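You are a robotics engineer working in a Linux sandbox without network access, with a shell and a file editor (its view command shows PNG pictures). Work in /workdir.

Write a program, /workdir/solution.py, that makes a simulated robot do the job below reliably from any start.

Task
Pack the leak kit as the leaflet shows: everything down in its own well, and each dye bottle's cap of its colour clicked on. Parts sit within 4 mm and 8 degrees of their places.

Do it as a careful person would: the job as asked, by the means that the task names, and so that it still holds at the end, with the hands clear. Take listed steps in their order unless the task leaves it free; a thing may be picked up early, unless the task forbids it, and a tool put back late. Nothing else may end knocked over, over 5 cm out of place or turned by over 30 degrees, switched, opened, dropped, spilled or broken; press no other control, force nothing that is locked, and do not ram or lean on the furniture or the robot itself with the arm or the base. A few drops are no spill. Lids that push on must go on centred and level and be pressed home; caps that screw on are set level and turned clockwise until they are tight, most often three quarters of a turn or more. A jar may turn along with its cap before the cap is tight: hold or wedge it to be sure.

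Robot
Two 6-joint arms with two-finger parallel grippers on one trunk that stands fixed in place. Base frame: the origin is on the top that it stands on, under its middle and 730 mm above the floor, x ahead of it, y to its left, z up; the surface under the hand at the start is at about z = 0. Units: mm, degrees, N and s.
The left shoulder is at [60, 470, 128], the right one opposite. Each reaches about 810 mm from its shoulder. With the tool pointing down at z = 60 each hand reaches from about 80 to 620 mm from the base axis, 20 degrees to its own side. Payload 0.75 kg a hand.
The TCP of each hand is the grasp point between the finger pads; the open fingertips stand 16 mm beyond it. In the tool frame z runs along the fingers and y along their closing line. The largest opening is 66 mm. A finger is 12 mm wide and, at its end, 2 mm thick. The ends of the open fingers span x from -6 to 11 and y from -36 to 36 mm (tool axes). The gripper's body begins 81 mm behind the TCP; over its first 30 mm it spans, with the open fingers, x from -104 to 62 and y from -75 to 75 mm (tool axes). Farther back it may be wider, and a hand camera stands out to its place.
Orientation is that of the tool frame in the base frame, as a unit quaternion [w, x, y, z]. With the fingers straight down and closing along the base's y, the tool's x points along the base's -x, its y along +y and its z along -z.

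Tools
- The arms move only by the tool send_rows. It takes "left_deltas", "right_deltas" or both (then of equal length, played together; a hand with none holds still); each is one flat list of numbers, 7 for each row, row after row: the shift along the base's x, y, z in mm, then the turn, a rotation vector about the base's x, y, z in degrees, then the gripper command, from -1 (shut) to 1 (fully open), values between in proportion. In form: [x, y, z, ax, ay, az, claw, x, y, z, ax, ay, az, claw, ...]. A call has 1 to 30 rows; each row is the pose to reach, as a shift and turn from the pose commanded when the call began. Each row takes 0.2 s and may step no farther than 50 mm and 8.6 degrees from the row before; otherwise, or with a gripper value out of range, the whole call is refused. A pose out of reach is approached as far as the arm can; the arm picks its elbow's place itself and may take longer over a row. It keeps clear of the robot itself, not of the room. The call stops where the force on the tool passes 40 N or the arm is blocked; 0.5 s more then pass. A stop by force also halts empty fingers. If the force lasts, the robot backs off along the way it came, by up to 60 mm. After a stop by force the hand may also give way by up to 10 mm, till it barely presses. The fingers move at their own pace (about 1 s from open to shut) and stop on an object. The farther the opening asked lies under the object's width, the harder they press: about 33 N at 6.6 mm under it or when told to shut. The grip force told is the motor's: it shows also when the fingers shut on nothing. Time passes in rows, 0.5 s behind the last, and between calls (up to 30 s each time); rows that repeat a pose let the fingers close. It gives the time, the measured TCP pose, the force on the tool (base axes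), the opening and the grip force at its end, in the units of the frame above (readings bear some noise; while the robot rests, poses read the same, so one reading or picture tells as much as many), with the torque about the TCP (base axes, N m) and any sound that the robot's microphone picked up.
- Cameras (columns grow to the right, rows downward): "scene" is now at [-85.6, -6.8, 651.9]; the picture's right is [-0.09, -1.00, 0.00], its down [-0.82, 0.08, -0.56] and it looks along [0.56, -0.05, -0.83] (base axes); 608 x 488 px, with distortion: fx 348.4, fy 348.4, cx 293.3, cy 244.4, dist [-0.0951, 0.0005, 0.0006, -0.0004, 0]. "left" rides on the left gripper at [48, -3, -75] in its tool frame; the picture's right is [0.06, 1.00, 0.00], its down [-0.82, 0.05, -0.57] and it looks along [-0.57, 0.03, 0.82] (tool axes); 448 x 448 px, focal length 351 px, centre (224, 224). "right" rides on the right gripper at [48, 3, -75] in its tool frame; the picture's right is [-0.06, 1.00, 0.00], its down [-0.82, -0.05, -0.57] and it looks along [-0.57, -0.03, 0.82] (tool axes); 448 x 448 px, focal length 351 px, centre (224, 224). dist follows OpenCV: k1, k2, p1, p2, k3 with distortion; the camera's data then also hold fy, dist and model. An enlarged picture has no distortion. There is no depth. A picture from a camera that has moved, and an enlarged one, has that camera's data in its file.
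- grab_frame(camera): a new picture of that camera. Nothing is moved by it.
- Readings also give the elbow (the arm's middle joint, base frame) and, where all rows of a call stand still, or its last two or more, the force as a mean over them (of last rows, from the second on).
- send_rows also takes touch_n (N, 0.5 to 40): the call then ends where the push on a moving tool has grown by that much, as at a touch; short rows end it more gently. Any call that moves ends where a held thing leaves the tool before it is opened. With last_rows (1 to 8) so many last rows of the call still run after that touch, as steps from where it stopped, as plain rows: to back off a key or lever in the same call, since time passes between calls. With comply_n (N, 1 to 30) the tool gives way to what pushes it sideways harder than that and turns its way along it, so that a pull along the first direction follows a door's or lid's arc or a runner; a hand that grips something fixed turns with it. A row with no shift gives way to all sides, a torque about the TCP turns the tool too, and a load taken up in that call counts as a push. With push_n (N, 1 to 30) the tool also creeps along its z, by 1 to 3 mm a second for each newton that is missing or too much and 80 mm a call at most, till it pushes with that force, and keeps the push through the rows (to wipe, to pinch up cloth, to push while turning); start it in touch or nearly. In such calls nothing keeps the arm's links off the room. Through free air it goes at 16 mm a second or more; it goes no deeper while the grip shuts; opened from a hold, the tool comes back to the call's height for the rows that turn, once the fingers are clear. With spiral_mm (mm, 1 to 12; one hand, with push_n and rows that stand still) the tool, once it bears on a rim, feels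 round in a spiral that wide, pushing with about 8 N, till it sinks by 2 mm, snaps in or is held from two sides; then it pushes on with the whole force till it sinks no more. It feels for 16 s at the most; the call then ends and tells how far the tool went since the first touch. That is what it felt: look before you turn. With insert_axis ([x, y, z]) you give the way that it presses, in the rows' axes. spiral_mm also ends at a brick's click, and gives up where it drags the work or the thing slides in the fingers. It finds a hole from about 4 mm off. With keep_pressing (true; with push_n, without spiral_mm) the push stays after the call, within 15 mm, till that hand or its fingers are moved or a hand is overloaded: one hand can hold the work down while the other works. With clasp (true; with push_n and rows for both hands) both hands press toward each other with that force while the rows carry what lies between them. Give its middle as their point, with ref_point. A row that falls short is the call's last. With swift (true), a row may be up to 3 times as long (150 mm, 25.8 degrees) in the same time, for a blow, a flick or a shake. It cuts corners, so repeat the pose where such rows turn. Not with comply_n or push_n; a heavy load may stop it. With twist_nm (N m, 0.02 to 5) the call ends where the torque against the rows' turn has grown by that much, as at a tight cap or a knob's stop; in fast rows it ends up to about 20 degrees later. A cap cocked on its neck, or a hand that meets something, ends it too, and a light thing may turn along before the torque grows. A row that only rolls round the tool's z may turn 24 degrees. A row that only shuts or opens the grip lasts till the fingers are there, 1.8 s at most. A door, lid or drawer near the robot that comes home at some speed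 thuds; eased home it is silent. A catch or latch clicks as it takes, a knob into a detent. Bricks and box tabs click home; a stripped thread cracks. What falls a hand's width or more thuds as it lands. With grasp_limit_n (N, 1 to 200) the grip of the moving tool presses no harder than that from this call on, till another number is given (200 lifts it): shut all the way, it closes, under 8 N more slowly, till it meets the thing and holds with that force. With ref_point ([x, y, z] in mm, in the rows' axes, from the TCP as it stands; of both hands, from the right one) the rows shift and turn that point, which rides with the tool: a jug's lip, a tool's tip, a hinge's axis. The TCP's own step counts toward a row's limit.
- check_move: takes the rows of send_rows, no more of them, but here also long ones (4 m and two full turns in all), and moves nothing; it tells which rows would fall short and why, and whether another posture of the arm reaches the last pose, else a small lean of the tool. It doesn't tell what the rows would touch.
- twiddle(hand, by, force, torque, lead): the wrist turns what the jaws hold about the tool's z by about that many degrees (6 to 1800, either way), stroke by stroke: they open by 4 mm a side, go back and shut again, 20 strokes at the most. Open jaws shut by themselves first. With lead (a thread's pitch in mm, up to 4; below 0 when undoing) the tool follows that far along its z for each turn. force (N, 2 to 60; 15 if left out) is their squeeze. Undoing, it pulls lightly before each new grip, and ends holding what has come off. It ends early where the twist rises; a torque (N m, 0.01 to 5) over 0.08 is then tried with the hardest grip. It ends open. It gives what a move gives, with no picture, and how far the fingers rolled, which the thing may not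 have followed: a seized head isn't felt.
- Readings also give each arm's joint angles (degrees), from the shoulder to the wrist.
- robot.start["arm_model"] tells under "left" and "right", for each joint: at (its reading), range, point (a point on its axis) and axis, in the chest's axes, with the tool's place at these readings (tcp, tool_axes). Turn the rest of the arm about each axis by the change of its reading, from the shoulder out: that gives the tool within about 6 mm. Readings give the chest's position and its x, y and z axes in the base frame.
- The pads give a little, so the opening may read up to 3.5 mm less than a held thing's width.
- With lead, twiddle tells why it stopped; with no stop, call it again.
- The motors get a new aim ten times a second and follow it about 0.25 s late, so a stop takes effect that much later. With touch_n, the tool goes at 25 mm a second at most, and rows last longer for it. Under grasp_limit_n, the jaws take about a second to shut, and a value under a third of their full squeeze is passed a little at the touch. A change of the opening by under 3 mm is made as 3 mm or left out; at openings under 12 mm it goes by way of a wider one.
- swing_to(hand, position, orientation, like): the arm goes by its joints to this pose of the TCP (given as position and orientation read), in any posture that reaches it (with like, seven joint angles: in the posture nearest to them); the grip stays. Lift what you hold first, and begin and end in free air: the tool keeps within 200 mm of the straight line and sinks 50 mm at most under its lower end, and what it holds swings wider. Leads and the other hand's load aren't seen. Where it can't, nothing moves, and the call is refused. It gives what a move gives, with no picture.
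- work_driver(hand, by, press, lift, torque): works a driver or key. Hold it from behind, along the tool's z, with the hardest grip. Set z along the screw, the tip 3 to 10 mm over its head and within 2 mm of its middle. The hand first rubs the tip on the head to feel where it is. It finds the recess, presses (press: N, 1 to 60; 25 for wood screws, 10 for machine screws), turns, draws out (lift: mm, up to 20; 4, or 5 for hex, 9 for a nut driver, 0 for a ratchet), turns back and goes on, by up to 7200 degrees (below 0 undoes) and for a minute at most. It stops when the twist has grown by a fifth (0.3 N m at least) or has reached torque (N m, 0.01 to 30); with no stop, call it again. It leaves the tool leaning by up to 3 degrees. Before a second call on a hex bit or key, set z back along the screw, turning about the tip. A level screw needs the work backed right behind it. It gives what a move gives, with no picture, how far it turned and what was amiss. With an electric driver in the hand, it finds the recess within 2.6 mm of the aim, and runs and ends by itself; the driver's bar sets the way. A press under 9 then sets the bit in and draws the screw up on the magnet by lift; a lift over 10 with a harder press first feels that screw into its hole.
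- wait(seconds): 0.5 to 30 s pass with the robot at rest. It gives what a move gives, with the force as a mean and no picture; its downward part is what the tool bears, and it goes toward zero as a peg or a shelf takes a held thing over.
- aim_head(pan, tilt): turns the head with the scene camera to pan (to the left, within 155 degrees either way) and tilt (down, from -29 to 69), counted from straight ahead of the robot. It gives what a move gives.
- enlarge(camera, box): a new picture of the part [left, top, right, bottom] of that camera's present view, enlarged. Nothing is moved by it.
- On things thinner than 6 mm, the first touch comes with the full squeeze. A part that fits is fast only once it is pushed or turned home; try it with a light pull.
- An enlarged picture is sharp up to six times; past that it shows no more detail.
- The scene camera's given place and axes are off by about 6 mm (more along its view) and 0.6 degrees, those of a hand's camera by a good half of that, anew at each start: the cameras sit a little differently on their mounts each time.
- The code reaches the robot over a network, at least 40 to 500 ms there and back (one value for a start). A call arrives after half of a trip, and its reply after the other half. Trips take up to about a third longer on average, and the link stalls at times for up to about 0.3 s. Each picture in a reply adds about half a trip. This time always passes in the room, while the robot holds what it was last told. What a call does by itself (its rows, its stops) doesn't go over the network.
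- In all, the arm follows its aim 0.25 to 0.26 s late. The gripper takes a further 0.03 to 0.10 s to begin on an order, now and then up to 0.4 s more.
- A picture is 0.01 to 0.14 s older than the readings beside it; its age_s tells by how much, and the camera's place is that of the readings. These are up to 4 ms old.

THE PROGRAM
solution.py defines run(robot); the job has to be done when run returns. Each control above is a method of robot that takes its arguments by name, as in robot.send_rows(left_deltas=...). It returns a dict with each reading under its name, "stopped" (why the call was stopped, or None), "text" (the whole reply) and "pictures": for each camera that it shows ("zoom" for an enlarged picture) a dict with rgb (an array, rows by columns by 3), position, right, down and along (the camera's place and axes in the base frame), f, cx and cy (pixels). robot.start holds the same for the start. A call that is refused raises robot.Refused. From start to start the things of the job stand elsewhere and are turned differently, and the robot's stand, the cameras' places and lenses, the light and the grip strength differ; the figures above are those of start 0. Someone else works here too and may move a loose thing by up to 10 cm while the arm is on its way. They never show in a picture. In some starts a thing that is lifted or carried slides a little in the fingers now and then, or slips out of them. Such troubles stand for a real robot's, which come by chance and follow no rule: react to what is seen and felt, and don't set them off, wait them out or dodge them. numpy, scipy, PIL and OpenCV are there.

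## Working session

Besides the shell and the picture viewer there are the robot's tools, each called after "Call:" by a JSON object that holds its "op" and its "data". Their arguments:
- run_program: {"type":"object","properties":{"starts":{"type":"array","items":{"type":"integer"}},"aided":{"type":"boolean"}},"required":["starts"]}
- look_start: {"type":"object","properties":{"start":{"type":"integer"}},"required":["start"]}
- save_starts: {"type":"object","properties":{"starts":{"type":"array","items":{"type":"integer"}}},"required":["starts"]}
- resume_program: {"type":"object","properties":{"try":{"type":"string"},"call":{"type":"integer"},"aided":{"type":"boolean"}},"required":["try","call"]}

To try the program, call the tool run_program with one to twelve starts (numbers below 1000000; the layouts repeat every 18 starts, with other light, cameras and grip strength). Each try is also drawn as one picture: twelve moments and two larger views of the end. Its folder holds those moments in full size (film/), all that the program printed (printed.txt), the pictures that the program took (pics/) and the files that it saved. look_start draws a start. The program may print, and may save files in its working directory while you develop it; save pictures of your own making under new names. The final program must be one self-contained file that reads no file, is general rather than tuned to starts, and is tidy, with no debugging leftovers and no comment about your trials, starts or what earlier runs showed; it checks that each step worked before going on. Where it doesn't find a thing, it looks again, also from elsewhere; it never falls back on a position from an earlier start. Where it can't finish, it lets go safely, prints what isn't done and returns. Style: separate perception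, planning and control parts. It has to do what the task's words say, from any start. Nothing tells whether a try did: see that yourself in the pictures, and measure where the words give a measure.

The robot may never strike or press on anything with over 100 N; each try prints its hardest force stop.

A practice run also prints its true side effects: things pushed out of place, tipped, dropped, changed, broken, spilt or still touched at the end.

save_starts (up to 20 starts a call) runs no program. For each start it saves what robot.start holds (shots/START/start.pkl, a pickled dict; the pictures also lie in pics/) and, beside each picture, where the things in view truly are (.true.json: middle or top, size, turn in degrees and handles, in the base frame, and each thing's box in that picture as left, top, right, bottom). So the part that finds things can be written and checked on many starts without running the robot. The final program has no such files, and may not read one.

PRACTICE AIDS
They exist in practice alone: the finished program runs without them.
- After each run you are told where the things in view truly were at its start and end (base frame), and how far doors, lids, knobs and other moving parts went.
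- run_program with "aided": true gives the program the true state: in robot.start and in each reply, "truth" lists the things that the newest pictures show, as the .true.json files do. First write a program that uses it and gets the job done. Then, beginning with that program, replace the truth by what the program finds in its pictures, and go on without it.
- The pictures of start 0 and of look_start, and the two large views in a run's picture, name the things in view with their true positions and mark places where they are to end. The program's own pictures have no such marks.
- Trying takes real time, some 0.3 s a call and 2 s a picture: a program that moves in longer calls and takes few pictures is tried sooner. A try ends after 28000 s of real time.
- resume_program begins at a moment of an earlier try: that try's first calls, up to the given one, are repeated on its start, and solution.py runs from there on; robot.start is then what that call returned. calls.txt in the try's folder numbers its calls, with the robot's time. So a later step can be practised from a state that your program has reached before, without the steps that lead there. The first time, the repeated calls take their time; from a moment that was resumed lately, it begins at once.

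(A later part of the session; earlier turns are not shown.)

```bash
cd /workdir; cat src/g_arm.py src/h_hand.py src/i_job.py
```

```text
# ======================================================================================
# Control: moving one arm and its fingers
# ======================================================================================

class Setback(Exception):
    """A step didn't go as planned."""


class Arm:
    """Moves one arm by joint paths, aiming ahead of each joint by its sag and its friction."""

    STIFFNESS = np.array([43, 265, 227, 10, 37, 10.4])  # N m / rad
    REVERSAL = np.array([1.5, 14, 7, 2, 2, 1])  # how much it counts against a nudge that it turns a joint back

    def __init__(self, robot, name):
        self.robot, self.name, self.reading = robot, name, robot.start
        mount = inverse(self.read_pose()) @ View(robot.start['pictures'][name]).place
        self.kin = Kinematics(robot.start['arm_model'][name], np.array(robot.start['chest position']), mount)
        self.opening, self.aim, self.way, self.adrift = Gripper.FULL_OPENING, None, np.zeros(6), True

    def value(self, key):
        return self.reading[f'{self.name}_{key}']

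    def read_pose(self):
        w, x, y, z = self.value('orientation')
        return pose(self.value('position'), Rotation.from_quat([x, y, z, w]).as_matrix())

    def joints(self):
        """The joint readings, sharpened by the finer reading of the tool's pose."""
        q = np.delete(np.array(self.value('joint angles')), 2)
        weight = 1 / np.array([.1, .1, .1, .06, .06, .06])
        slope = self.kin.jacobian(q) * weight[:, None]
        miss = difference(self.read_pose(), self.kin.nominal(q)[0]) * weight
        return q + np.linalg.solve(slope.T @ slope + np.eye(6) / .05 ** 2, slope.T @ miss)

    def tool(self):
        return self.kin.tool(self.joints())

    def width(self):
        return self.value('gripper_width')

    def lag(self, q, way):
        """By how much the joints stay off their aim at q, when they last moved this way (-1 to 1 each)."""
        T, elbow, wrist = self.kin.nominal(q)
        out = [np.linalg.norm(p[:2] - self.kin.shoulder[:2]) for p in (elbow, wrist, wrist + 75 * T[:3, 2])]
        load = np.dot(out, [8.9e-3, 3.7e-3, 7.4e-3]) * np.array([0, 1, 0, 0, 0, 0])
        return .21 * load + [0, 0, .33, 0, .08, 0] - way * (.07 * load + [.16, .63, .45, .19, .27, .22])

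    def anchor(self):
        """Makes the commanded pose known again, by commanding the present one outright. Needs free air."""
        q = self.joints()
        self.way, self.adrift = np.zeros(6), False
        self.aim = q - self.lag(q, self.way)
        T = self.kin.nominal(self.aim)[0]
        x, y, z, w = Rotation.from_matrix(T[:3, :3]).as_quat()
        self.reading = self.robot.swing_to(hand=self.name, position=T[:3, 3].tolist(), like=np.insert(q, 2, 0).tolist(),
                                           orientation=[float(w), float(x), float(y), float(z)])

    def play(self, aims, **options):
        """Sends one row for each aim (and more where aims lie too far apart); returns the replies' text."""
        rows = [self.aim]
        for aim in aims:
            step = difference(self.kin.nominal(aim)[0], self.kin.nominal(rows[-1])[0])
            parts = int(max(np.linalg.norm(step[:3]) / 47, np.linalg.norm(step[3:]) / 8.2)) + 1
            rows += list(np.linspace(rows[-1], aim, parts + 1)[1:])
        rows, told = np.array(rows[1:]), ''
        while len(rows):
            deltas = difference(self.kin.nominal(rows[:30])[0], self.kin.nominal(self.aim)[0])
            count = int(np.argmax(np.r_[np.linalg.norm(deltas[:, 3:], axis=1), 180] > 165))
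            flat = np.c_[deltas[:count], np.full(count, 2 * self.opening / Gripper.FULL_OPENING - 1)].ravel().tolist()
            self.reading = self.robot.send_rows(**{self.name + '_deltas': flat}, **options)
            self.aim, rows, told = rows[count - 1], rows[count:], told + self.reading['text']
            if self.reading['stopped']:
                self.aim = self.joints() - self.lag(self.joints(), self.way)
                self.adrift = True
                raise Setback(self.reading['stopped'])
        return told

    def follow(self, path, speed=200., **options):
        """Goes through the joint readings of a path, setting off and arriving gently."""
        corners = np.vstack([self.joints(), path])
        dense = np.vstack([np.linspace(a, b, int(np.abs(b - a).max()) + 2)[:-1] for a, b in zip(corners, corners[1:])]
                          + [corners[-1]])
        poses = self.kin.nominal(dense)[0]
        steps = difference(poses[1:], poses[:-1])
        spans = np.maximum(np.linalg.norm(steps[:, :3], axis=1), 5.2 * np.linalg.norm(steps[:, 3:], axis=1))
        gone = np.r_[0, np.cumsum(spans + 1e-6)]
        count = int(gone[-1] / (.2 * speed)) + 1
        pace = np.r_[.4, np.ones(count - 1), .5, .15] if count > 1 else np.array([.6, .4])
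        stations = np.array([np.interp(np.cumsum(pace) / pace.sum() * gone[-1], gone, joint) for joint in dense.T]).T
        aims, before, trim = [], corners[0], self.aim - corners[0] + self.lag(corners[0], self.way)
        for q, share in zip(stations, np.cumsum(pace) / pace.sum()):
            self.way = np.clip(self.way + (q - before) / .08, -1, 1)
            aims.append(q - self.lag(q, self.way) + trim * max(0, 1 - share * gone[-1] / 120))
            before = q
        return self.play(aims, **options)

    def glide(self, goal, speed=60.):
        """Takes the tool to a pose on a straight line."""
        start = self.tool()
        step = difference(goal, start)
        shares = np.linspace(0, 1, int(np.abs(step).max() / 8) + 2)[1:, None]
        path, ok = self.kin.solve(pose(start[:3, 3] + shares * step[:3], rot(shares * step[3:]) @ start[:3, :3]), 2.5)
        if not ok.all() or np.abs(np.diff(np.vstack([self.joints(), path]), axis=0)).max() > 30:
            raise Setback('out of reach')
        return self.follow(path, speed)

    def settle(self, goal, point, tolerance, tries=6):
        """Nudges the joints till a point of the tool is where the goal puts it, within a tolerance for each shift and
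        turn. The joints that stick most are left alone where the others can do it."""
        choices = (np.arange(64)[:, None] >> np.arange(6)) & 1
        extra = np.zeros(6)
        for _ in range(tries):
            q = self.joints()
            miss = difference(goal @ pose(point), self.kin.tool(q) @ pose(point)) / tolerance
            slopes = self.kin.jacobian(q, point) / np.asarray(tolerance)[:, None] * choices[:, None]
            across = np.swapaxes(slopes, 1, 2)
            steps = np.linalg.solve(across @ slopes + np.eye(6) / 2.5 ** 2, (across @ miss)[..., None])
            left, steps = ((miss - (slopes @ steps)[..., 0]) ** 2).sum(1), steps[..., 0]
            step = steps[(left + (choices * np.where(steps * self.way > 0, .6, self.REVERSAL)).sum(1)).argmin()]
            if not step.any():
                break
            way = np.where(step != 0, np.sign(step), self.way)
            slack = self.lag(q, self.way) - self.lag(q, way)
            self.play([self.aim + step + .8 * slack + extra * (step * self.way > 0)])
            stuck = (step != 0) & ((self.joints() - q) * way < .3 * np.abs(step))
            self.way, extra = way, stuck * .1 * (self.lag(q, -way) - self.lag(q, way))
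        return difference(goal @ pose(point), self.tool() @ pose(point))

    def leaning(self, force, point):
        """By how much the aim must lie beyond the joints for a point of the tool to press with a force (N)."""
        torques = np.degrees(self.kin.jacobian(self.joints(), point)[:3].T @ force) / 1000
        return np.degrees(torques / self.STIFFNESS)

    def grip(self, opening, force=200.):
        """Sets the fingers, and waits till they are there or hold something."""
        rows = 1 + int(abs(opening - self.width()) / 33)
        self.opening = opening
        return self.play([self.aim] * rows, grasp_limit_n=float(force))

    def look(self, box=None):
        """A view from the hand's camera, placed by the calibration."""
        reply = self.robot.grab_frame(camera=self.name) if box is None else self.robot.enlarge(camera=self.name, box=box)
        return View(reply['pictures'][self.name if box is None else 'zoom'], self.tool() @ self.kin.lens())


# ======================================================================================
# Control: taking and setting down parts by sight
# ======================================================================================

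class Hand:
    """An arm at work."""

    LINK = Shape([Cone(58, -40, 58, 330, 'finger', spacing=60)])
    BODY = Shape([block((-30, 30), (-85, 85), (-125, -50), 'finger', spacing=60), block((-120, 70), (-32, 32), (-150, -65), 'finger', spacing=60),
                  Cone(48, -235, 48, -110, 'finger', spacing=60), block((-28, 30), (-62, 62), (-50, 22), 'finger', spacing=60)])

    def __init__(self, robot, name, world):
        self.arm, self.world = Arm(robot, name), world
        self.kin, self.space = self.arm.kin, Space(world, self.arm.kin)
        self.part, self.hold, self.grip_width, self.parked = None, None, None, False

    def outline(self):
        """The bodies that stand for the arm in the scene camera's pictures."""
        T, elbow, wrist = (a[0] for a in self.kin.limbs(self.arm.joints()[None]))
        return [(self.LINK, pose(a, swing(Z, b - a))) for a, b in ((self.kin.shoulder, elbow), (elbow, wrist))] + [(self.BODY, T)]

    def around(self, *left_out):
        return self.world.bodies(*left_out) + [(Gripper.shape(self.arm.width() + 2 * bool(self.part)), self.arm.tool())]

    def travel(self, goal, margin=14.):
        """Goes to a posture by a free route."""
        arm, self.parked = self.arm, False
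        held, left_out = ((self.part, self.hold), [self.part.shape]) if self.part else (None, [])
        for room in (margin, margin / 2.5):
            path = self.space.route(arm.joints(), goal, max(arm.width(), arm.opening), left_out, held, room)
            if path is not None:
                return arm.follow(path, 150 if self.part else 210)
        raise Setback('no free route')

    def park(self):
        if not self.parked:
            self.travel(self.kin.parking())
            self.parked = True

    def swing_out(self):
        """Leaves the starting posture outward, clear of the work, before anything is known about it."""
        self.arm.anchor()
        halfway, goal = self.arm.joints(), self.kin.parking()
        halfway[0] = (halfway[0] + goal[0]) / 2
        self.arm.follow([halfway, goal], 210)
        self.parked = True

    def see_case(self, view, point):
        """Fits the case in a view from the hand, and learns the arm's errors from it; gives its pose as seen then."""
        world, q = self.world, self.arm.joints()
        doubt = self.kin.doubt(q, point)
        reach = np.clip(2.5 * np.sqrt(np.trace(doubt[:3, :3])) + 5 * np.sqrt(np.trace(doubt[3:, 3:])), 4, 45)
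        pivot, around = apply(inverse(world.case), [point])[0], self.around(world.case_shape)
        fit = Fit([view], world.case_shape, world.case, around, 2 * doubt, reach, pivot)
        if reach > 12:
            fit = Fit([view], world.case_shape, fit.pose, [(shape, T if shape is around[-1][0] else fit.pose @ inverse(world.case) @ T)
                                                           for shape, T in around], 4 * doubt, 8, pivot)
        return fit

    def learn(self, view, fit):
        self.kin.learn(self.arm.joints(), self.world.case @ inverse(fit.pose) @ view.place,
                       apply(self.world.case, [fit.pivot])[0], np.linalg.inv(fit.information))

    def viewpoints(self):
        """Postures of many kinds from which the camera sees the case, well clear of everything."""
        random, case = np.random.default_rng(0), self.world.case
        places = apply(case, random.uniform((-110, -170, 65), (90, 170, 130), (1500, 3)))
        lean, sideways, roll = random.uniform((-5, -25, -150), (45, 25, 150), (1500, 3)).T
        bearing = heading((places - self.kin.shoulder).T)
        q, strain = self.space.strain(pose(places, about(2, bearing) @ about(0, sideways) @ about(1, -lean) @ about(2, roll) @ DOWN))
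        eye = self.kin.tool(q) @ self.kin.lens()
        spots = eye[:, :3, 3] + eye[:, :3, 2] * (FOAM_TOP - eye[:, 2:3, 3]) / eye[:, 2:3, 2]
        ok = (strain < .3) & (eye[:, 2, 2] < -.6) & (np.abs(apply(inverse(case), spots)[:, :2]) < (65, 125)).all(1)
        return q[ok], spots[ok]

    def calibrate(self, looks=7):
        """Looks at the case from postures that lie far apart, till the arm's errors are known."""
        postures, spots = self.viewpoints()
        weights, tried = np.array([4, 3, 3, 1.5, 1.5, .6]), [self.arm.joints()]
        for _ in range(2 * looks):
            known = len(self.kin.sightings)
            if known >= looks:
                break
            margin = 16 if known > 1 else 42
            novelty = np.linalg.norm((postures[:, None] - tried) * weights, axis=-1)
            liking = (novelty.min(1) - .3 * novelty[:, -1]) if known else -novelty[:, 0] + 5 * np.minimum(novelty.min(1), 30)
            liking[self.space.gaps(postures, Gripper.FULL_OPENING, enough=margin) < margin] = -np.inf
            k = liking.argmax()
            tried.append(postures[k])
            try:
                self.travel(postures[k], margin)
            except Setback:
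                continue
            self.arm.play([self.arm.aim])
            view = self.arm.look()
            fit = self.see_case(view, spots[k])
            if fit.quality > .65:
                self.learn(view, fit)
        return len(self.kin.sightings) >= 3

    def see(self, part, reach):
        """Fits a loose part in a view from the hand; tells how far from its supposed place it is."""
        view, around = self.arm.look(), self.around(part.shape)
        fit = best_fit([view], part, part.pose, around, [4, 4, 2, 2, 2, 8], reach)
        if fit.quality < .7:
            fit = max(fit, best_fit([view], part, part.pose, around, ASKEW * 1.3, 2 * reach), key=lambda fit: fit.merit)
        if fit.quality < .45:
            return None
        part.pose, moved = fit.pose, fit.pose @ inverse(part.pose)
        return moved

    def see_held(self, view, spread, reach):
        """Fits the held part, and so its pose in the tool frame."""
        part, tool = self.part, self.arm.tool()
        axes = np.kron(np.eye(2), tool[:3, :3])
        fit = Fit([view], part.shape, tool @ self.hold, self.around(part.shape), axes @ np.diag(np.square(spread)) @ axes.T,
                  reach, apply(inverse(self.hold), [Gripper.TIP - 4 * Z])[0])
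        return fit

    def check_hold(self, view):
        """Makes sure that the part is still in the fingers, and finds how it sits there now."""
        if self.arm.width() < 3:
            raise Setback('the fingers are empty')
        fit = self.see_held(view, [2, .6, 2, 1.5, 5, 1.5], 4)
        if fit.quality < .7:
            fit = max(fit, self.see_held(view, [7, 1, 7, 8, 18, 10], 14), key=lambda fit: fit.merit)
        if fit.quality < .25:
            raise Setback('the part is not seen in the fingers')
        self.hold, self.part.pose = inverse(self.arm.tool()) @ fit.pose, fit.pose

    def take(self, part, tool, grasp):
        """Goes to a part and lifts it. Gives up where the part turns out to lie otherwise than planned for."""
        arm, planned = self.arm, tool
        arm.opening = grasp.openings
        self.travel(self.kin.solve(tool @ pose(-Planner.BACK * Z))[0])
        for back, reach in ((22, 7), (2, 3)):
            moved = self.see(part, reach)
            if moved is None:
                part.pose = None
                raise Setback('it is not where it was')
            tool = moved @ tool
            change = difference(tool, planned)
            if np.linalg.norm(change[:3]) > 7 or np.linalg.norm(change[3:]) > 12:
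                return False
            arm.glide(tool @ pose(-back * Z))
        arm.settle(tool, Gripper.TIP, [.6, .6, .6, 1.2, 1.2, 1.2], 4)
        arm.grip(0, part.squeeze)
        hold = inverse(arm.tool()) @ part.pose
        self.part, self.hold = part, shifted(hold, -apply(inverse(tool) @ part.pose, [part.middle])[0] * 0)
        self.hold[1, 3] += (inverse(tool) @ part.pose)[1, 3] - hold[1, 3]
        if abs(arm.width() - grasp.widths) > 9:
            raise Setback('the fingers did not close on it')
        arm.glide(shifted(arm.tool(), 10 * Z), 40)
        self.rise(18)
        self.check_hold(arm.look())
        return True

    def rise(self, height):
        """Lifts the tool straight up or, where the arm is too short for that, from the shoulder."""
        arm = self.arm
        if self.kin.solve(shifted(arm.tool(), height * Z))[1]:
            arm.glide(shifted(arm.tool(), height * Z))
        else:
            arm.follow([arm.joints() - np.eye(6)[1] * height / 12], 60)

    def held_grasp(self):
        return Grasps(inverse(self.hold)[None], np.array([self.arm.width() + 2.5]), np.zeros(1))

    def let_go(self):
        """Opens the fingers a little, and draws them back."""
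        arm = self.arm
        arm.grip(self.held_grasp().releases[0] if self.arm.width() > 3 else 30)
        self.part = None
        arm.glide(arm.tool() @ pose(-35 * Z))

    def set_down(self, move):
        """Brings the held part over its target, lines it up by sight and lowers it."""
        arm, part, world = self.arm, self.part, self.world
        end = move.tool @ self.hold
        lift = (end - move.target)[2, 3]
        rim = part.depth * move.final - lift
        self.travel(self.kin.solve(shifted(move.tool, (rim + 10) * Z))[0])
        yaw = np.degrees(.5 / part.shape.reach) if part.snug else 2

        def goal():
            """The tool's pose at the end, by a new look at the part and at the case."""
            view = arm.look()
            self.check_hold(view)
            fit = self.see_case(view, end[:3, 3])
            seen = fit.pose @ inverse(world.case) if fit.quality > .5 and fit.count > 60 else np.eye(4)
            goal.view, goal.fit = view, fit
            return part.nearest(seen @ end, part.pose) @ inverse(self.hold)

        def foot():
            return apply(self.hold, [part.foot])[0]

        for attempt in range(4):
            tool = goal()
            for _ in range(4):
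                arm.glide(shifted(tool, (rim + 4) * Z), 40) if _ == 0 else None
                arm.settle(shifted(tool, (rim + 4) * Z), foot(), [.3, .3, 1, .7, .7, yaw])
                tool = goal()
                miss = difference(tool @ pose(foot()), arm.tool() @ pose(foot()))
                if np.linalg.norm(miss[:2]) < (.7 if move.final else 2) and np.linalg.norm(miss[3:]) < 2.5:
                    break
            if part.bottle and move.final:
                return self.press_home(tool)
            arm.glide(tool, 20)
            miss = arm.settle(tool, foot(), [.8, .8, .7, 2, 2, 2], 3)
            if miss[2] > -2.5:
                break
            arm.glide(shifted(tool, (rim + 8) * Z), 40)
        else:
            raise Setback('it does not go in')
        if goal.fit.quality > .65 and goal.fit.count > 150:
            self.learn(goal.view, goal.fit)
        part.pose = shifted(end, -lift * Z)
        self.let_go()

    def press_home(self, tool):
        """Sets a cap on its bottle and presses it down, ever harder, till it clicks."""
        arm, part = self.arm, self.part
        point = apply(self.hold, [part.middle])[0]
        arm.glide(shifted(tool, 3 * Z), 20)
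        light = arm.aim
        for force in (5, 10, 16, 22, 28):
            told = arm.play([light + arm.leaning(-force * Z, point)] * 2)
            if 'click' in told:
                break
        arm.play([light] * 2)
        part.pose = arm.tool() @ self.hold
        self.let_go()


# ======================================================================================
# The job: the leaflet's steps, with a check after each part and a way back from setbacks
# ======================================================================================

class Packer:
    def __init__(self, robot):
        self.world = World()
        self.hands = {name: Hand(robot, name, self.world) for name in ('left', 'right')}
        for hand in self.hands.values():
            hand.swing_out()
        self.finder = Finder(self.world, Overview(robot))
        self.planner = Planner(self.world, {name: hand.space for name, hand in self.hands.items()})

    def arms(self):
        return [body for hand in self.hands.values() for body in hand.outline()]

    def use(self, name):
        """The hand of this name, the other one being out of its way."""
        for other, hand in self.hands.items():
            if other != name:
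                hand.park()
        return self.hands[name]

    def prepare(self):
        """Finds everything, and calibrates the arms."""
        if not (self.finder.find_case() and self.finder.find_leaflet()):
            return False
        self.look_for_missing(False)
        return all([self.use(name).calibrate() for name in self.hands])

    def look_for_missing(self, thorough=True):
        if thorough:
            for hand in self.hands.values():
                hand.park()
        for part in self.finder.inventory(self.finder.panorama(), self.arms(), thorough):
            self.finder.inspect(part, self.arms())

    def check_seat(self, hand, part):
        """Looks at a part that has just been let go; it counts as packed if it sits in its place."""
        if hand.see(part, 4) is None:
            part.pose = None
        else:
            miss = difference(part.pose @ pose(part.middle), part.nearest(self.world.seat(part), part.pose) @ pose(part.middle))
            part.packed = np.linalg.norm(miss[:2]) < 3 and miss[2] < 2 and np.linalg.norm(miss[3:]) < 6

    def advance(self, part):
        """Carries a part once: to its seat, or to a stopover."""
        self.finder.review([other for other in self.world.parts if other.pose is not None and not other.packed], self.arms())
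        if self.world.missing():
            self.look_for_missing()
        for _ in range(3):
            if part.pose is None:
                raise Setback('it is not found')
            first = self.planner.first_move(part) or self.planner.awkward_move(part)
            if first is None:
                raise Setback('no hand can take it')
            hand = self.use(first[0])
            if hand.take(part, *first[1:]):
                break
        else:
            raise Setback('its pose is in doubt')
        costs = {hand.arm.name: np.zeros(1)}
        move = self.planner.carry(part, hand.held_grasp(), costs)
        if move.arm is None:
            move = self.planner.carry(part, hand.held_grasp(), costs, True)
        if move.arm is None:
            raise Setback('there is nowhere to put it')
        hand.set_down(move)
        self.check_seat(hand, part)

    def recover(self, part):
        for hand in self.hands.values():
            if hand.part:
                hand.let_go()
                part.pose = None
            if hand.arm.adrift:
                hand.arm.anchor()

    def pack(self, part):
        for _ in range(5):
            try:
                self.advance(part)
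            except Setback as setback:
                print(f'{part.name}: {setback}')
                self.recover(part)
            if part.packed:
                return


def run(robot):
    packer = Packer(robot)
    if packer.prepare():
        for part in packer.world.parts:
            packer.pack(part)
    for hand in packer.hands.values():
        hand.park()
    print('not packed:', [part.name for part in packer.world.parts if not part.packed])
```

```bash
cd /workdir; cat dev/hooks.py dev/env.py dev/refit.py dev/ed.py dev/x1.py dev/t_plan.py dev/show.py; ls runs
```

```text
# ---------------- dev hooks ----------------
import signal,pickle,time,os,traceback,functools
np.set_printoptions(precision=1,suppress=True,linewidth=250)
_L=None; _S=dict(t=0,n=0,calls=0,truth=None); _MOVES=[]
def _log(*a):
    print('%4.0f #%d'%(_S['t'],_S['calls']),*[('%.2f'%x if isinstance(x,float) else x) for x in a],file=_L,flush=True)
def _bark(*a): raise SystemExit('watchdog')
def _draw(fit,tag):
    _S['n']+=1; im=fit.views[0].rgb[...,::-1].copy()
    if fit.expected and len(fit.contours):
        c=fit.contours[0]
        for p,g in zip(c.project(fit.pose)[0],fit.good): cv2.circle(im,tuple(np.round(p*8).astype(int).tolist()),8,(0,255,0) if g else (255,0,255),-1,cv2.LINE_AA,3)
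    cv2.putText(im,'%d %s %.2f'%(_S['n'],tag,fit.quality),(3,14),0,.5,(255,255,255),1,cv2.LINE_AA)
    v=fit.views[0]; W=_S['world']; names={id(p.shape):p.name for p in W.parts}; names[id(W.case_shape)]='case'; names[id(W.leaflet_shape)]='leaflet'; names.update({id(f):k for k,f in enumerate(W.fixtures)})
    pickle.dump(dict(tag=tag,png=cv2.imencode('.png',v.rgb)[1],f=v.f,centre=v.centre,place=v.place,shape=names[id(fit.shape)],pose=fit.pose,pivot=fit.pivot,args=fit._args,truth=_S['truth'],case=W.case,
        around=[(names.get(id(s),getattr(s,'_opening',None)),T) for s,T in fit.around]),open('f%04d.pkl'%_S['n'],'wb'))
    cv2.imwrite('d%04d.jpg'%_S['n'],im,[1,80]); return 'd%d q%.2f/%d'%(_S['n'],fit.quality,fit.expected)
class _Robot:
    def __init__(s,r): s.r=r; s.start=r.start; s.Refused=r.Refused
    def __getattr__(s,k):
        def f(**a):
            out=getattr(s.r,k)(**a); _S['calls']+=1; _S['t']=out.get('time_s',_S['t'])
            if out.get('stopped'): _log('STOPPED',out['stopped'])
            for line in out['text'].split('\n'):
                if any(w in line.lower() for w in('sound','click','thud','heard')) and k!='enlarge': _log('SOUND',line[:200])
            if out.get('truth'): _S['truth']=out['truth']
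            return out
        return f
def _wrap(cls,name,after=None,before=None):
    old=getattr(cls,name)
    @functools.wraps(old)
    def new(s,*a,**k):
        t=time.process_time(); pre=before(s,*a,**k) if before else None
        r=old(s,*a,**k); _S['dt']=time.process_time()-t
        if after: after(s,r,pre,*a,**k)
        return r
    setattr(cls,name,new)
def _true(part):
    ts=[t for t in _S['truth'] or [] if t['name'].split()[-1]==part.name.split()[-1]]
    if not ts or part.pose is None: return ''
    t=min(ts,key=lambda t:np.linalg.norm(t['centre']-part.centre())); return 'TRUE %s tilt %s yaw %s'%(np.array(t['centre'])-apply(part.pose,[part.shape.middle])[0],t['tilt'],t['yaw'])
_wrap(World,'__init__',lambda s,*a:_S.update(world=s))
_wrap(Fit,'__init__',lambda s,r,_,views,shape,guess,around,spread,reach=4.,*a,**k:setattr(s,'_args',(guess,spread,reach)))
_gs=Gripper.shape.__func__
def _gshape(c,o): r=_gs(c,o); r._opening=float(o); return r
Gripper.shape=classmethod(_gshape)
_old_best=best_fit
def best_fit(views,part,guess,around,spread,reach):
    f=_old_best(views,part,guess,around,spread,reach); _log('   fit',part.name,_draw(f,part.name),difference(f.pose@pose(part.middle),guess@pose(part.middle))); return f
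_wrap(Hand,'see_case',lambda s,f,_,v,p:_log('   case',_draw(f,'case'),difference(f.pose@pose(f.pivot),s.world.case@pose(f.pivot))))
_wrap(Hand,'see_held',lambda s,f,_,v,sp,r:_log('   held',_draw(f,'held'),difference(inverse(s.arm.tool())@f.pose@pose(f.pivot),s.hold@pose(f.pivot)),'w',s.arm.width()))
_wrap(Hand,'calibrate',lambda s,r,_,*a:_log('calibrated',s.arm.name,len(s.kin.sightings),s.kin.errors))
_wrap(Hand,'take',lambda s,r,_,p,*a:_log('  taken',r,_true(p)),lambda s,p,T,g:_log('TAKE',p.name,s.arm.name,p.centre(),'tilt %.0f'%angle_between(T[:3,2],-Z),'w',float(g.widths),'q',s.kin.solve(T)[0]))
_wrap(Hand,'set_down',None,lambda s,m:_log('SET',s.part.name,'final' if m.final else m.target[:3,3],'cost',float(m.cost),'tilt %.0f'%angle_between(m.tool[:3,2],-Z),'lift %.1f'%(m.tool@s.hold-m.target)[2,3],'q',s.kin.solve(m.tool)[0]))
_wrap(Arm,'settle',lambda s,r,n,*a,**k:_log('   settle',n[1][:3],'->',r,_S['calls']-n[0]),lambda s,g,p,*a,**k:(_S['calls'],difference(g@pose(p),s.tool()@pose(p))))
_wrap(Arm,'play',lambda s,r,pre,aims,**k:_MOVES.append(dict(h=s.name,call=_S['calls'],q0=pre[0],a0=pre[1],q=s.joints(),a=s.aim,n=len(aims),way=s.way)),lambda s,*a,**k:(s.joints(),s.aim))
_wrap(Arm,'grip',lambda s,r,_,o,*a:_log('   grip',float(o),'->',s.width(),s.value('grip_force')))
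_wrap(Space,'route',lambda s,r,_,*a,**k:_log('   route',None if r is None else len(r),_S['dt']) if r is None or len(r)>1 else 0)
_wrap(Planner,'first_move',lambda s,r,_,p:_log('   plan',p.name,r is not None,_S['dt']) if _S['dt']>1.5 or r is None else 0)
_wrap(Finder,'review',lambda s,r,_,*a:_log('GONE',[p.name for p in r]) if r else 0)
_wrap(Finder,'inventory',lambda s,r,_,*a:_log('FOUND',[(p.name,p.centre().round().tolist()) for p in r] if len(r)<8 else len(r),'missing',[p.name for p in s.world.missing()],_S['dt']))
_wrap(Packer,'check_seat',lambda s,r,_,h,p:_log('PACKED' if p.packed else 'NOT SEATED',p.name,None if p.pose is None else difference(p.pose@pose(p.middle),p.nearest(s.world.seat(p),p.pose)@pose(p.middle)),_true(p)))
def _init(s,*a): _log('SETBACK',*a); Exception.__init__(s,*a)
Setback.__init__=_init
_run=run
def run(robot):
    global _L
    _L=open('log.txt','w'); signal.signal(signal.SIGALRM,_bark); signal.alarm(_WATCH); t=time.time()
    try: (_main if '_main' in globals() else _run)(_Robot(robot))
    except BaseException: traceback.print_exc(file=_L); print(traceback.format_exc()[-900:])
    finally: pickle.dump(_MOVES,open('moves.pkl','wb')); _log('END real %.0f cpu %.0f'%(time.time()-t,time.process_time())); signal.alarm(0)
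import sys,glob,pickle,time,json; sys.path.insert(0,'/workdir/dev')
exec(compile(''.join(open(f).read() for f in sorted(glob.glob('/workdir/src/*.py'))),'solution','exec'))
from mont import mont
np.set_printoptions(precision=2,suppress=True,linewidth=200)
def draw(fit,k=0,scale=1):
    c=fit.contours[k]; im=cv2.resize(c.view.rgb[...,::-1].copy(),None,fx=scale,fy=scale,interpolation=cv2.INTER_CUBIC)
    off=sum(len(x.points) for x in fit.contours[:k])
    for p,g in zip(c.project(fit.pose)[0],fit.good[off:]): cv2.circle(im,tuple(np.round(((p+.5)*scale-.5)*8).astype(int)),8,(0,255,0) if g else (255,0,255),-1,cv2.LINE_AA,3)
    return im
NAMES=['widest bung','wide bung','narrow bung','narrowest bung','green bottle','red bottle','blue bottle','bell','gauge','pack','torch','long rod','short rod','green cap','red cap','blue cap']
from env import *
W=World(); SH={p.name:p.shape for p in W.parts}; SH['case']=W.case_shape; SH['leaflet']=W.leaflet_shape; SH.update(enumerate(W.fixtures)); PART={p.name:p for p in W.parts}
def load(run,n):
    d=pickle.load(open(glob.glob(f'/workdir/runs/{run}*/f{n:04d}.pkl')[0],'rb'))
    d['view']=View(dict(rgb=cv2.imdecode(d['png'],1),f=d['f'],cx=d['centre'][0]+.5,cy=d['centre'][1]+.5),d['place'])
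    d['bodies']=[(Gripper.shape(k) if isinstance(k,float) else SH[k],T) for k,T in d['around'] if k is not None]
    d['tool']=next((T for k,T in d['around'] if isinstance(k,float)),None); d['opening']=next((k for k,T in d['around'] if isinstance(k,float)),None)
    return d
def every(run): return sorted(int(f[-8:-4]) for f in glob.glob(f'/workdir/runs/{run}*/f*.pkl'))
def crop(view,im,centre,mm,size=400,scale=1):
    c=view.project(centre)*scale; h=mm*view.f/np.linalg.norm(centre-view.eye)*scale; s=size/2/h
    return cv2.warpAffine(im,np.array([[s,0,size/2-s*c[0]],[0,s,size/2-s*c[1]]]),(size,size),flags=cv2.INTER_CUBIC)
def tile(ims,cols=4):
    ims=list(ims)+[ims[0]*0]*(-len(ims)%cols); cv2.imwrite('/workdir/tmp/m.png',np.vstack([np.hstack(ims[k:k+cols]) for k in range(0,len(ims),cols)]))
def truth_of(d):
    p=PART[d['shape']]; c=apply(d['pose'],[p.shape.middle])[0]
    return min([t for t in d['truth'] if t['name'].split()[-1]==p.name.split()[-1]],key=lambda t:np.linalg.norm(t['centre']-c))
def index(*runs):
    out=[]
    for r in runs:
        for n in every(r):
            d=pickle.load(open(glob.glob(f'/workdir/runs/{r}*/f{n:04d}.pkl')[0],'rb'))
            out.append((r,n,d['shape'],d['tag'],any(isinstance(k,float) for k,T in d['around']),d['args'][2]))
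    return out
def sub(f,a,b):
    f='/workdir/'+f; s=open(f).read(); assert s.count(a)==1,(f,a,s.count(a)); open(f,'w').write(s.replace(a,b))
def cut(f,a,b,new):
    f='/workdir/'+f; s=open(f).read(); assert s.count(a)==1,(f,a,s.count(a)); i=s.index(a); j=s.index(b,i) if b else len(s); open(f,'w').write(s[:i]+new+s[j:])
def _main(robot):
    P=Packer(robot); print(P.prepare())
    for p in P.world.parts[:7]: P.pack(p)
    for h in P.hands.values(): h.park()
from env import *
from truth import true_pose
class Rob: pass
def leaflet(k):
    LF={2:(193,-6,-4),4:(200,-100,-3),7:(184,85,-1.5),8:(186,-80,1.3),9:(186,-110,-2.2),13:(197,-78,11.7),14:(177,-36,1.3)}
    return LF.get(k)
def world(k):
    r=Rob(); r.start=pickle.load(open(f'/workdir/shots/{k}/start.pkl','rb'))
    T=[t for t in json.load(open(f'/workdir/shots/{k}/pics/000_scene.true.json'))['things'] if 'leaf' not in t['name']]
    if len(T)<16: T=[t for t in pickle.load(open(f'/workdir/runs/010_start{k}/log.pkl','rb'))[1]['truth'] if 'leaf' not in t['name']]
    if len(T)<16: print(k,[t['name'] for t in T])
    W=World(); tr=dict(zip(NAMES,T)); rod=tr['long rod']['centre']; W.case=pose([rod[0]-172,rod[1]-15,42])
    pic=r.start['pictures']['scene']; K=np.array([[pic['f'],0,pic['cx']-.5],[0,pic['f'],pic['cy']-.5],[0,0,1]])
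    pic=dict(pic,rgb=cv2.undistort(pic['rgb'],K,np.array(pic['dist'],float)))
    class Ov:
        fix=np.eye(4)
        def look(s,c,r): v=View(pic); v.place=s.fix@v.place; return v
    F=Finder(W,Ov()); F.find_leaflet()
    for p in W.parts:
        t=tr.get(p.name,dict(centre=[W.case[0,3]+130,W.case[1,3],22],tilt=90,yaw=0)); P=true_pose(p,t)
        p.pose=P[0] if t['tilt']<60 or len(P)==1 else P[(k+len(p.name))%4]
        if len(P)!=1 or t['tilt']<60: p.pose=shifted(p.pose,max(0,W.level(p.pose[:2,3])-apply(p.pose,p.skin)[:,2].min())*Z)
    arms={h:Arm(r,h) for h in('left','right')}
    return W,arms
if __name__=='__main__':
  for k in [int(a) for a in sys.argv[1:]] or range(18):
    W,arms=world(k); P=Planner(W,{h:Space(W,a.kin) for h,a in arms.items()}); t0=time.time(); out=[]
    for p in W.parts:
        s=p.name.replace('bottle','b').replace(' bung','').replace(' cap','c').replace(' rod','')+':'; worst=0
        for n in range(3):
            f=P.first_move(p); rough=f is None
            if rough: f=P.awkward_move(p); s+='~'
            if f is None: s+='NOPICK'; worst=99; break
            h,T,g=f; G=Grasps((inverse(p.pose)@T)[None],g.widths[None],np.zeros(1))
            c=P.picks(h,p,p.pose,G)[0][0]; s+='%s%d/%.0f'%(h[0],angle_between(T[:3,2],-Z),c)
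            m=P.carry(p,G,{h:np.zeros(1)})
            if not np.isfinite(m.cost): m=P.carry(p,G,{h:np.zeros(1)},True); s+='?'
            if not np.isfinite(m.cost): s+='NOPLACE'; worst=99; break
            worst=max(worst,c,m.cost); s+='-%d'%angle_between(m.tool[:3,2],-Z)
            if m.final: s+='/%.0f'%m.cost; break
            p.pose=m.target; s+='%s>'%('F' if apply(m.target,p.skin)[:,2].min()>30 else 'M')+('u>' if 'cap' in p.name and m.target[2,2]>.9 else '')
        p.pose=W.seat(p)
        if worst>7: out.append(s)
    print(k,' '.join(out),'%.0fs'%(time.time()-t0),flush=True)
import sys; sys.path.insert(0,'/workdir/dev'); from mont import mont; import glob
d=glob.glob('/workdir/runs/%s*'%sys.argv[1])[0]; N=sys.argv[2:]
mont([d+'/d%04d.jpg'%int(n) for n in N],'/workdir/tmp/m.png',min(4,len(N)),400 if len(N)>2 else 448)
002_start1
003_start0
004_start0
005_start0
006_start0
007_start0
007_start18
007_start36
008_start0
008_start18
008_start36
009_start0
009_start18
010_start1
010_start2
010_start3
010_start4
010_start5
010_start6
010_start7
010_start8
010_start9
011_start13
011_start14
011_start4
012_start7
013_start10
013_start7
014_start2
014_start20
```

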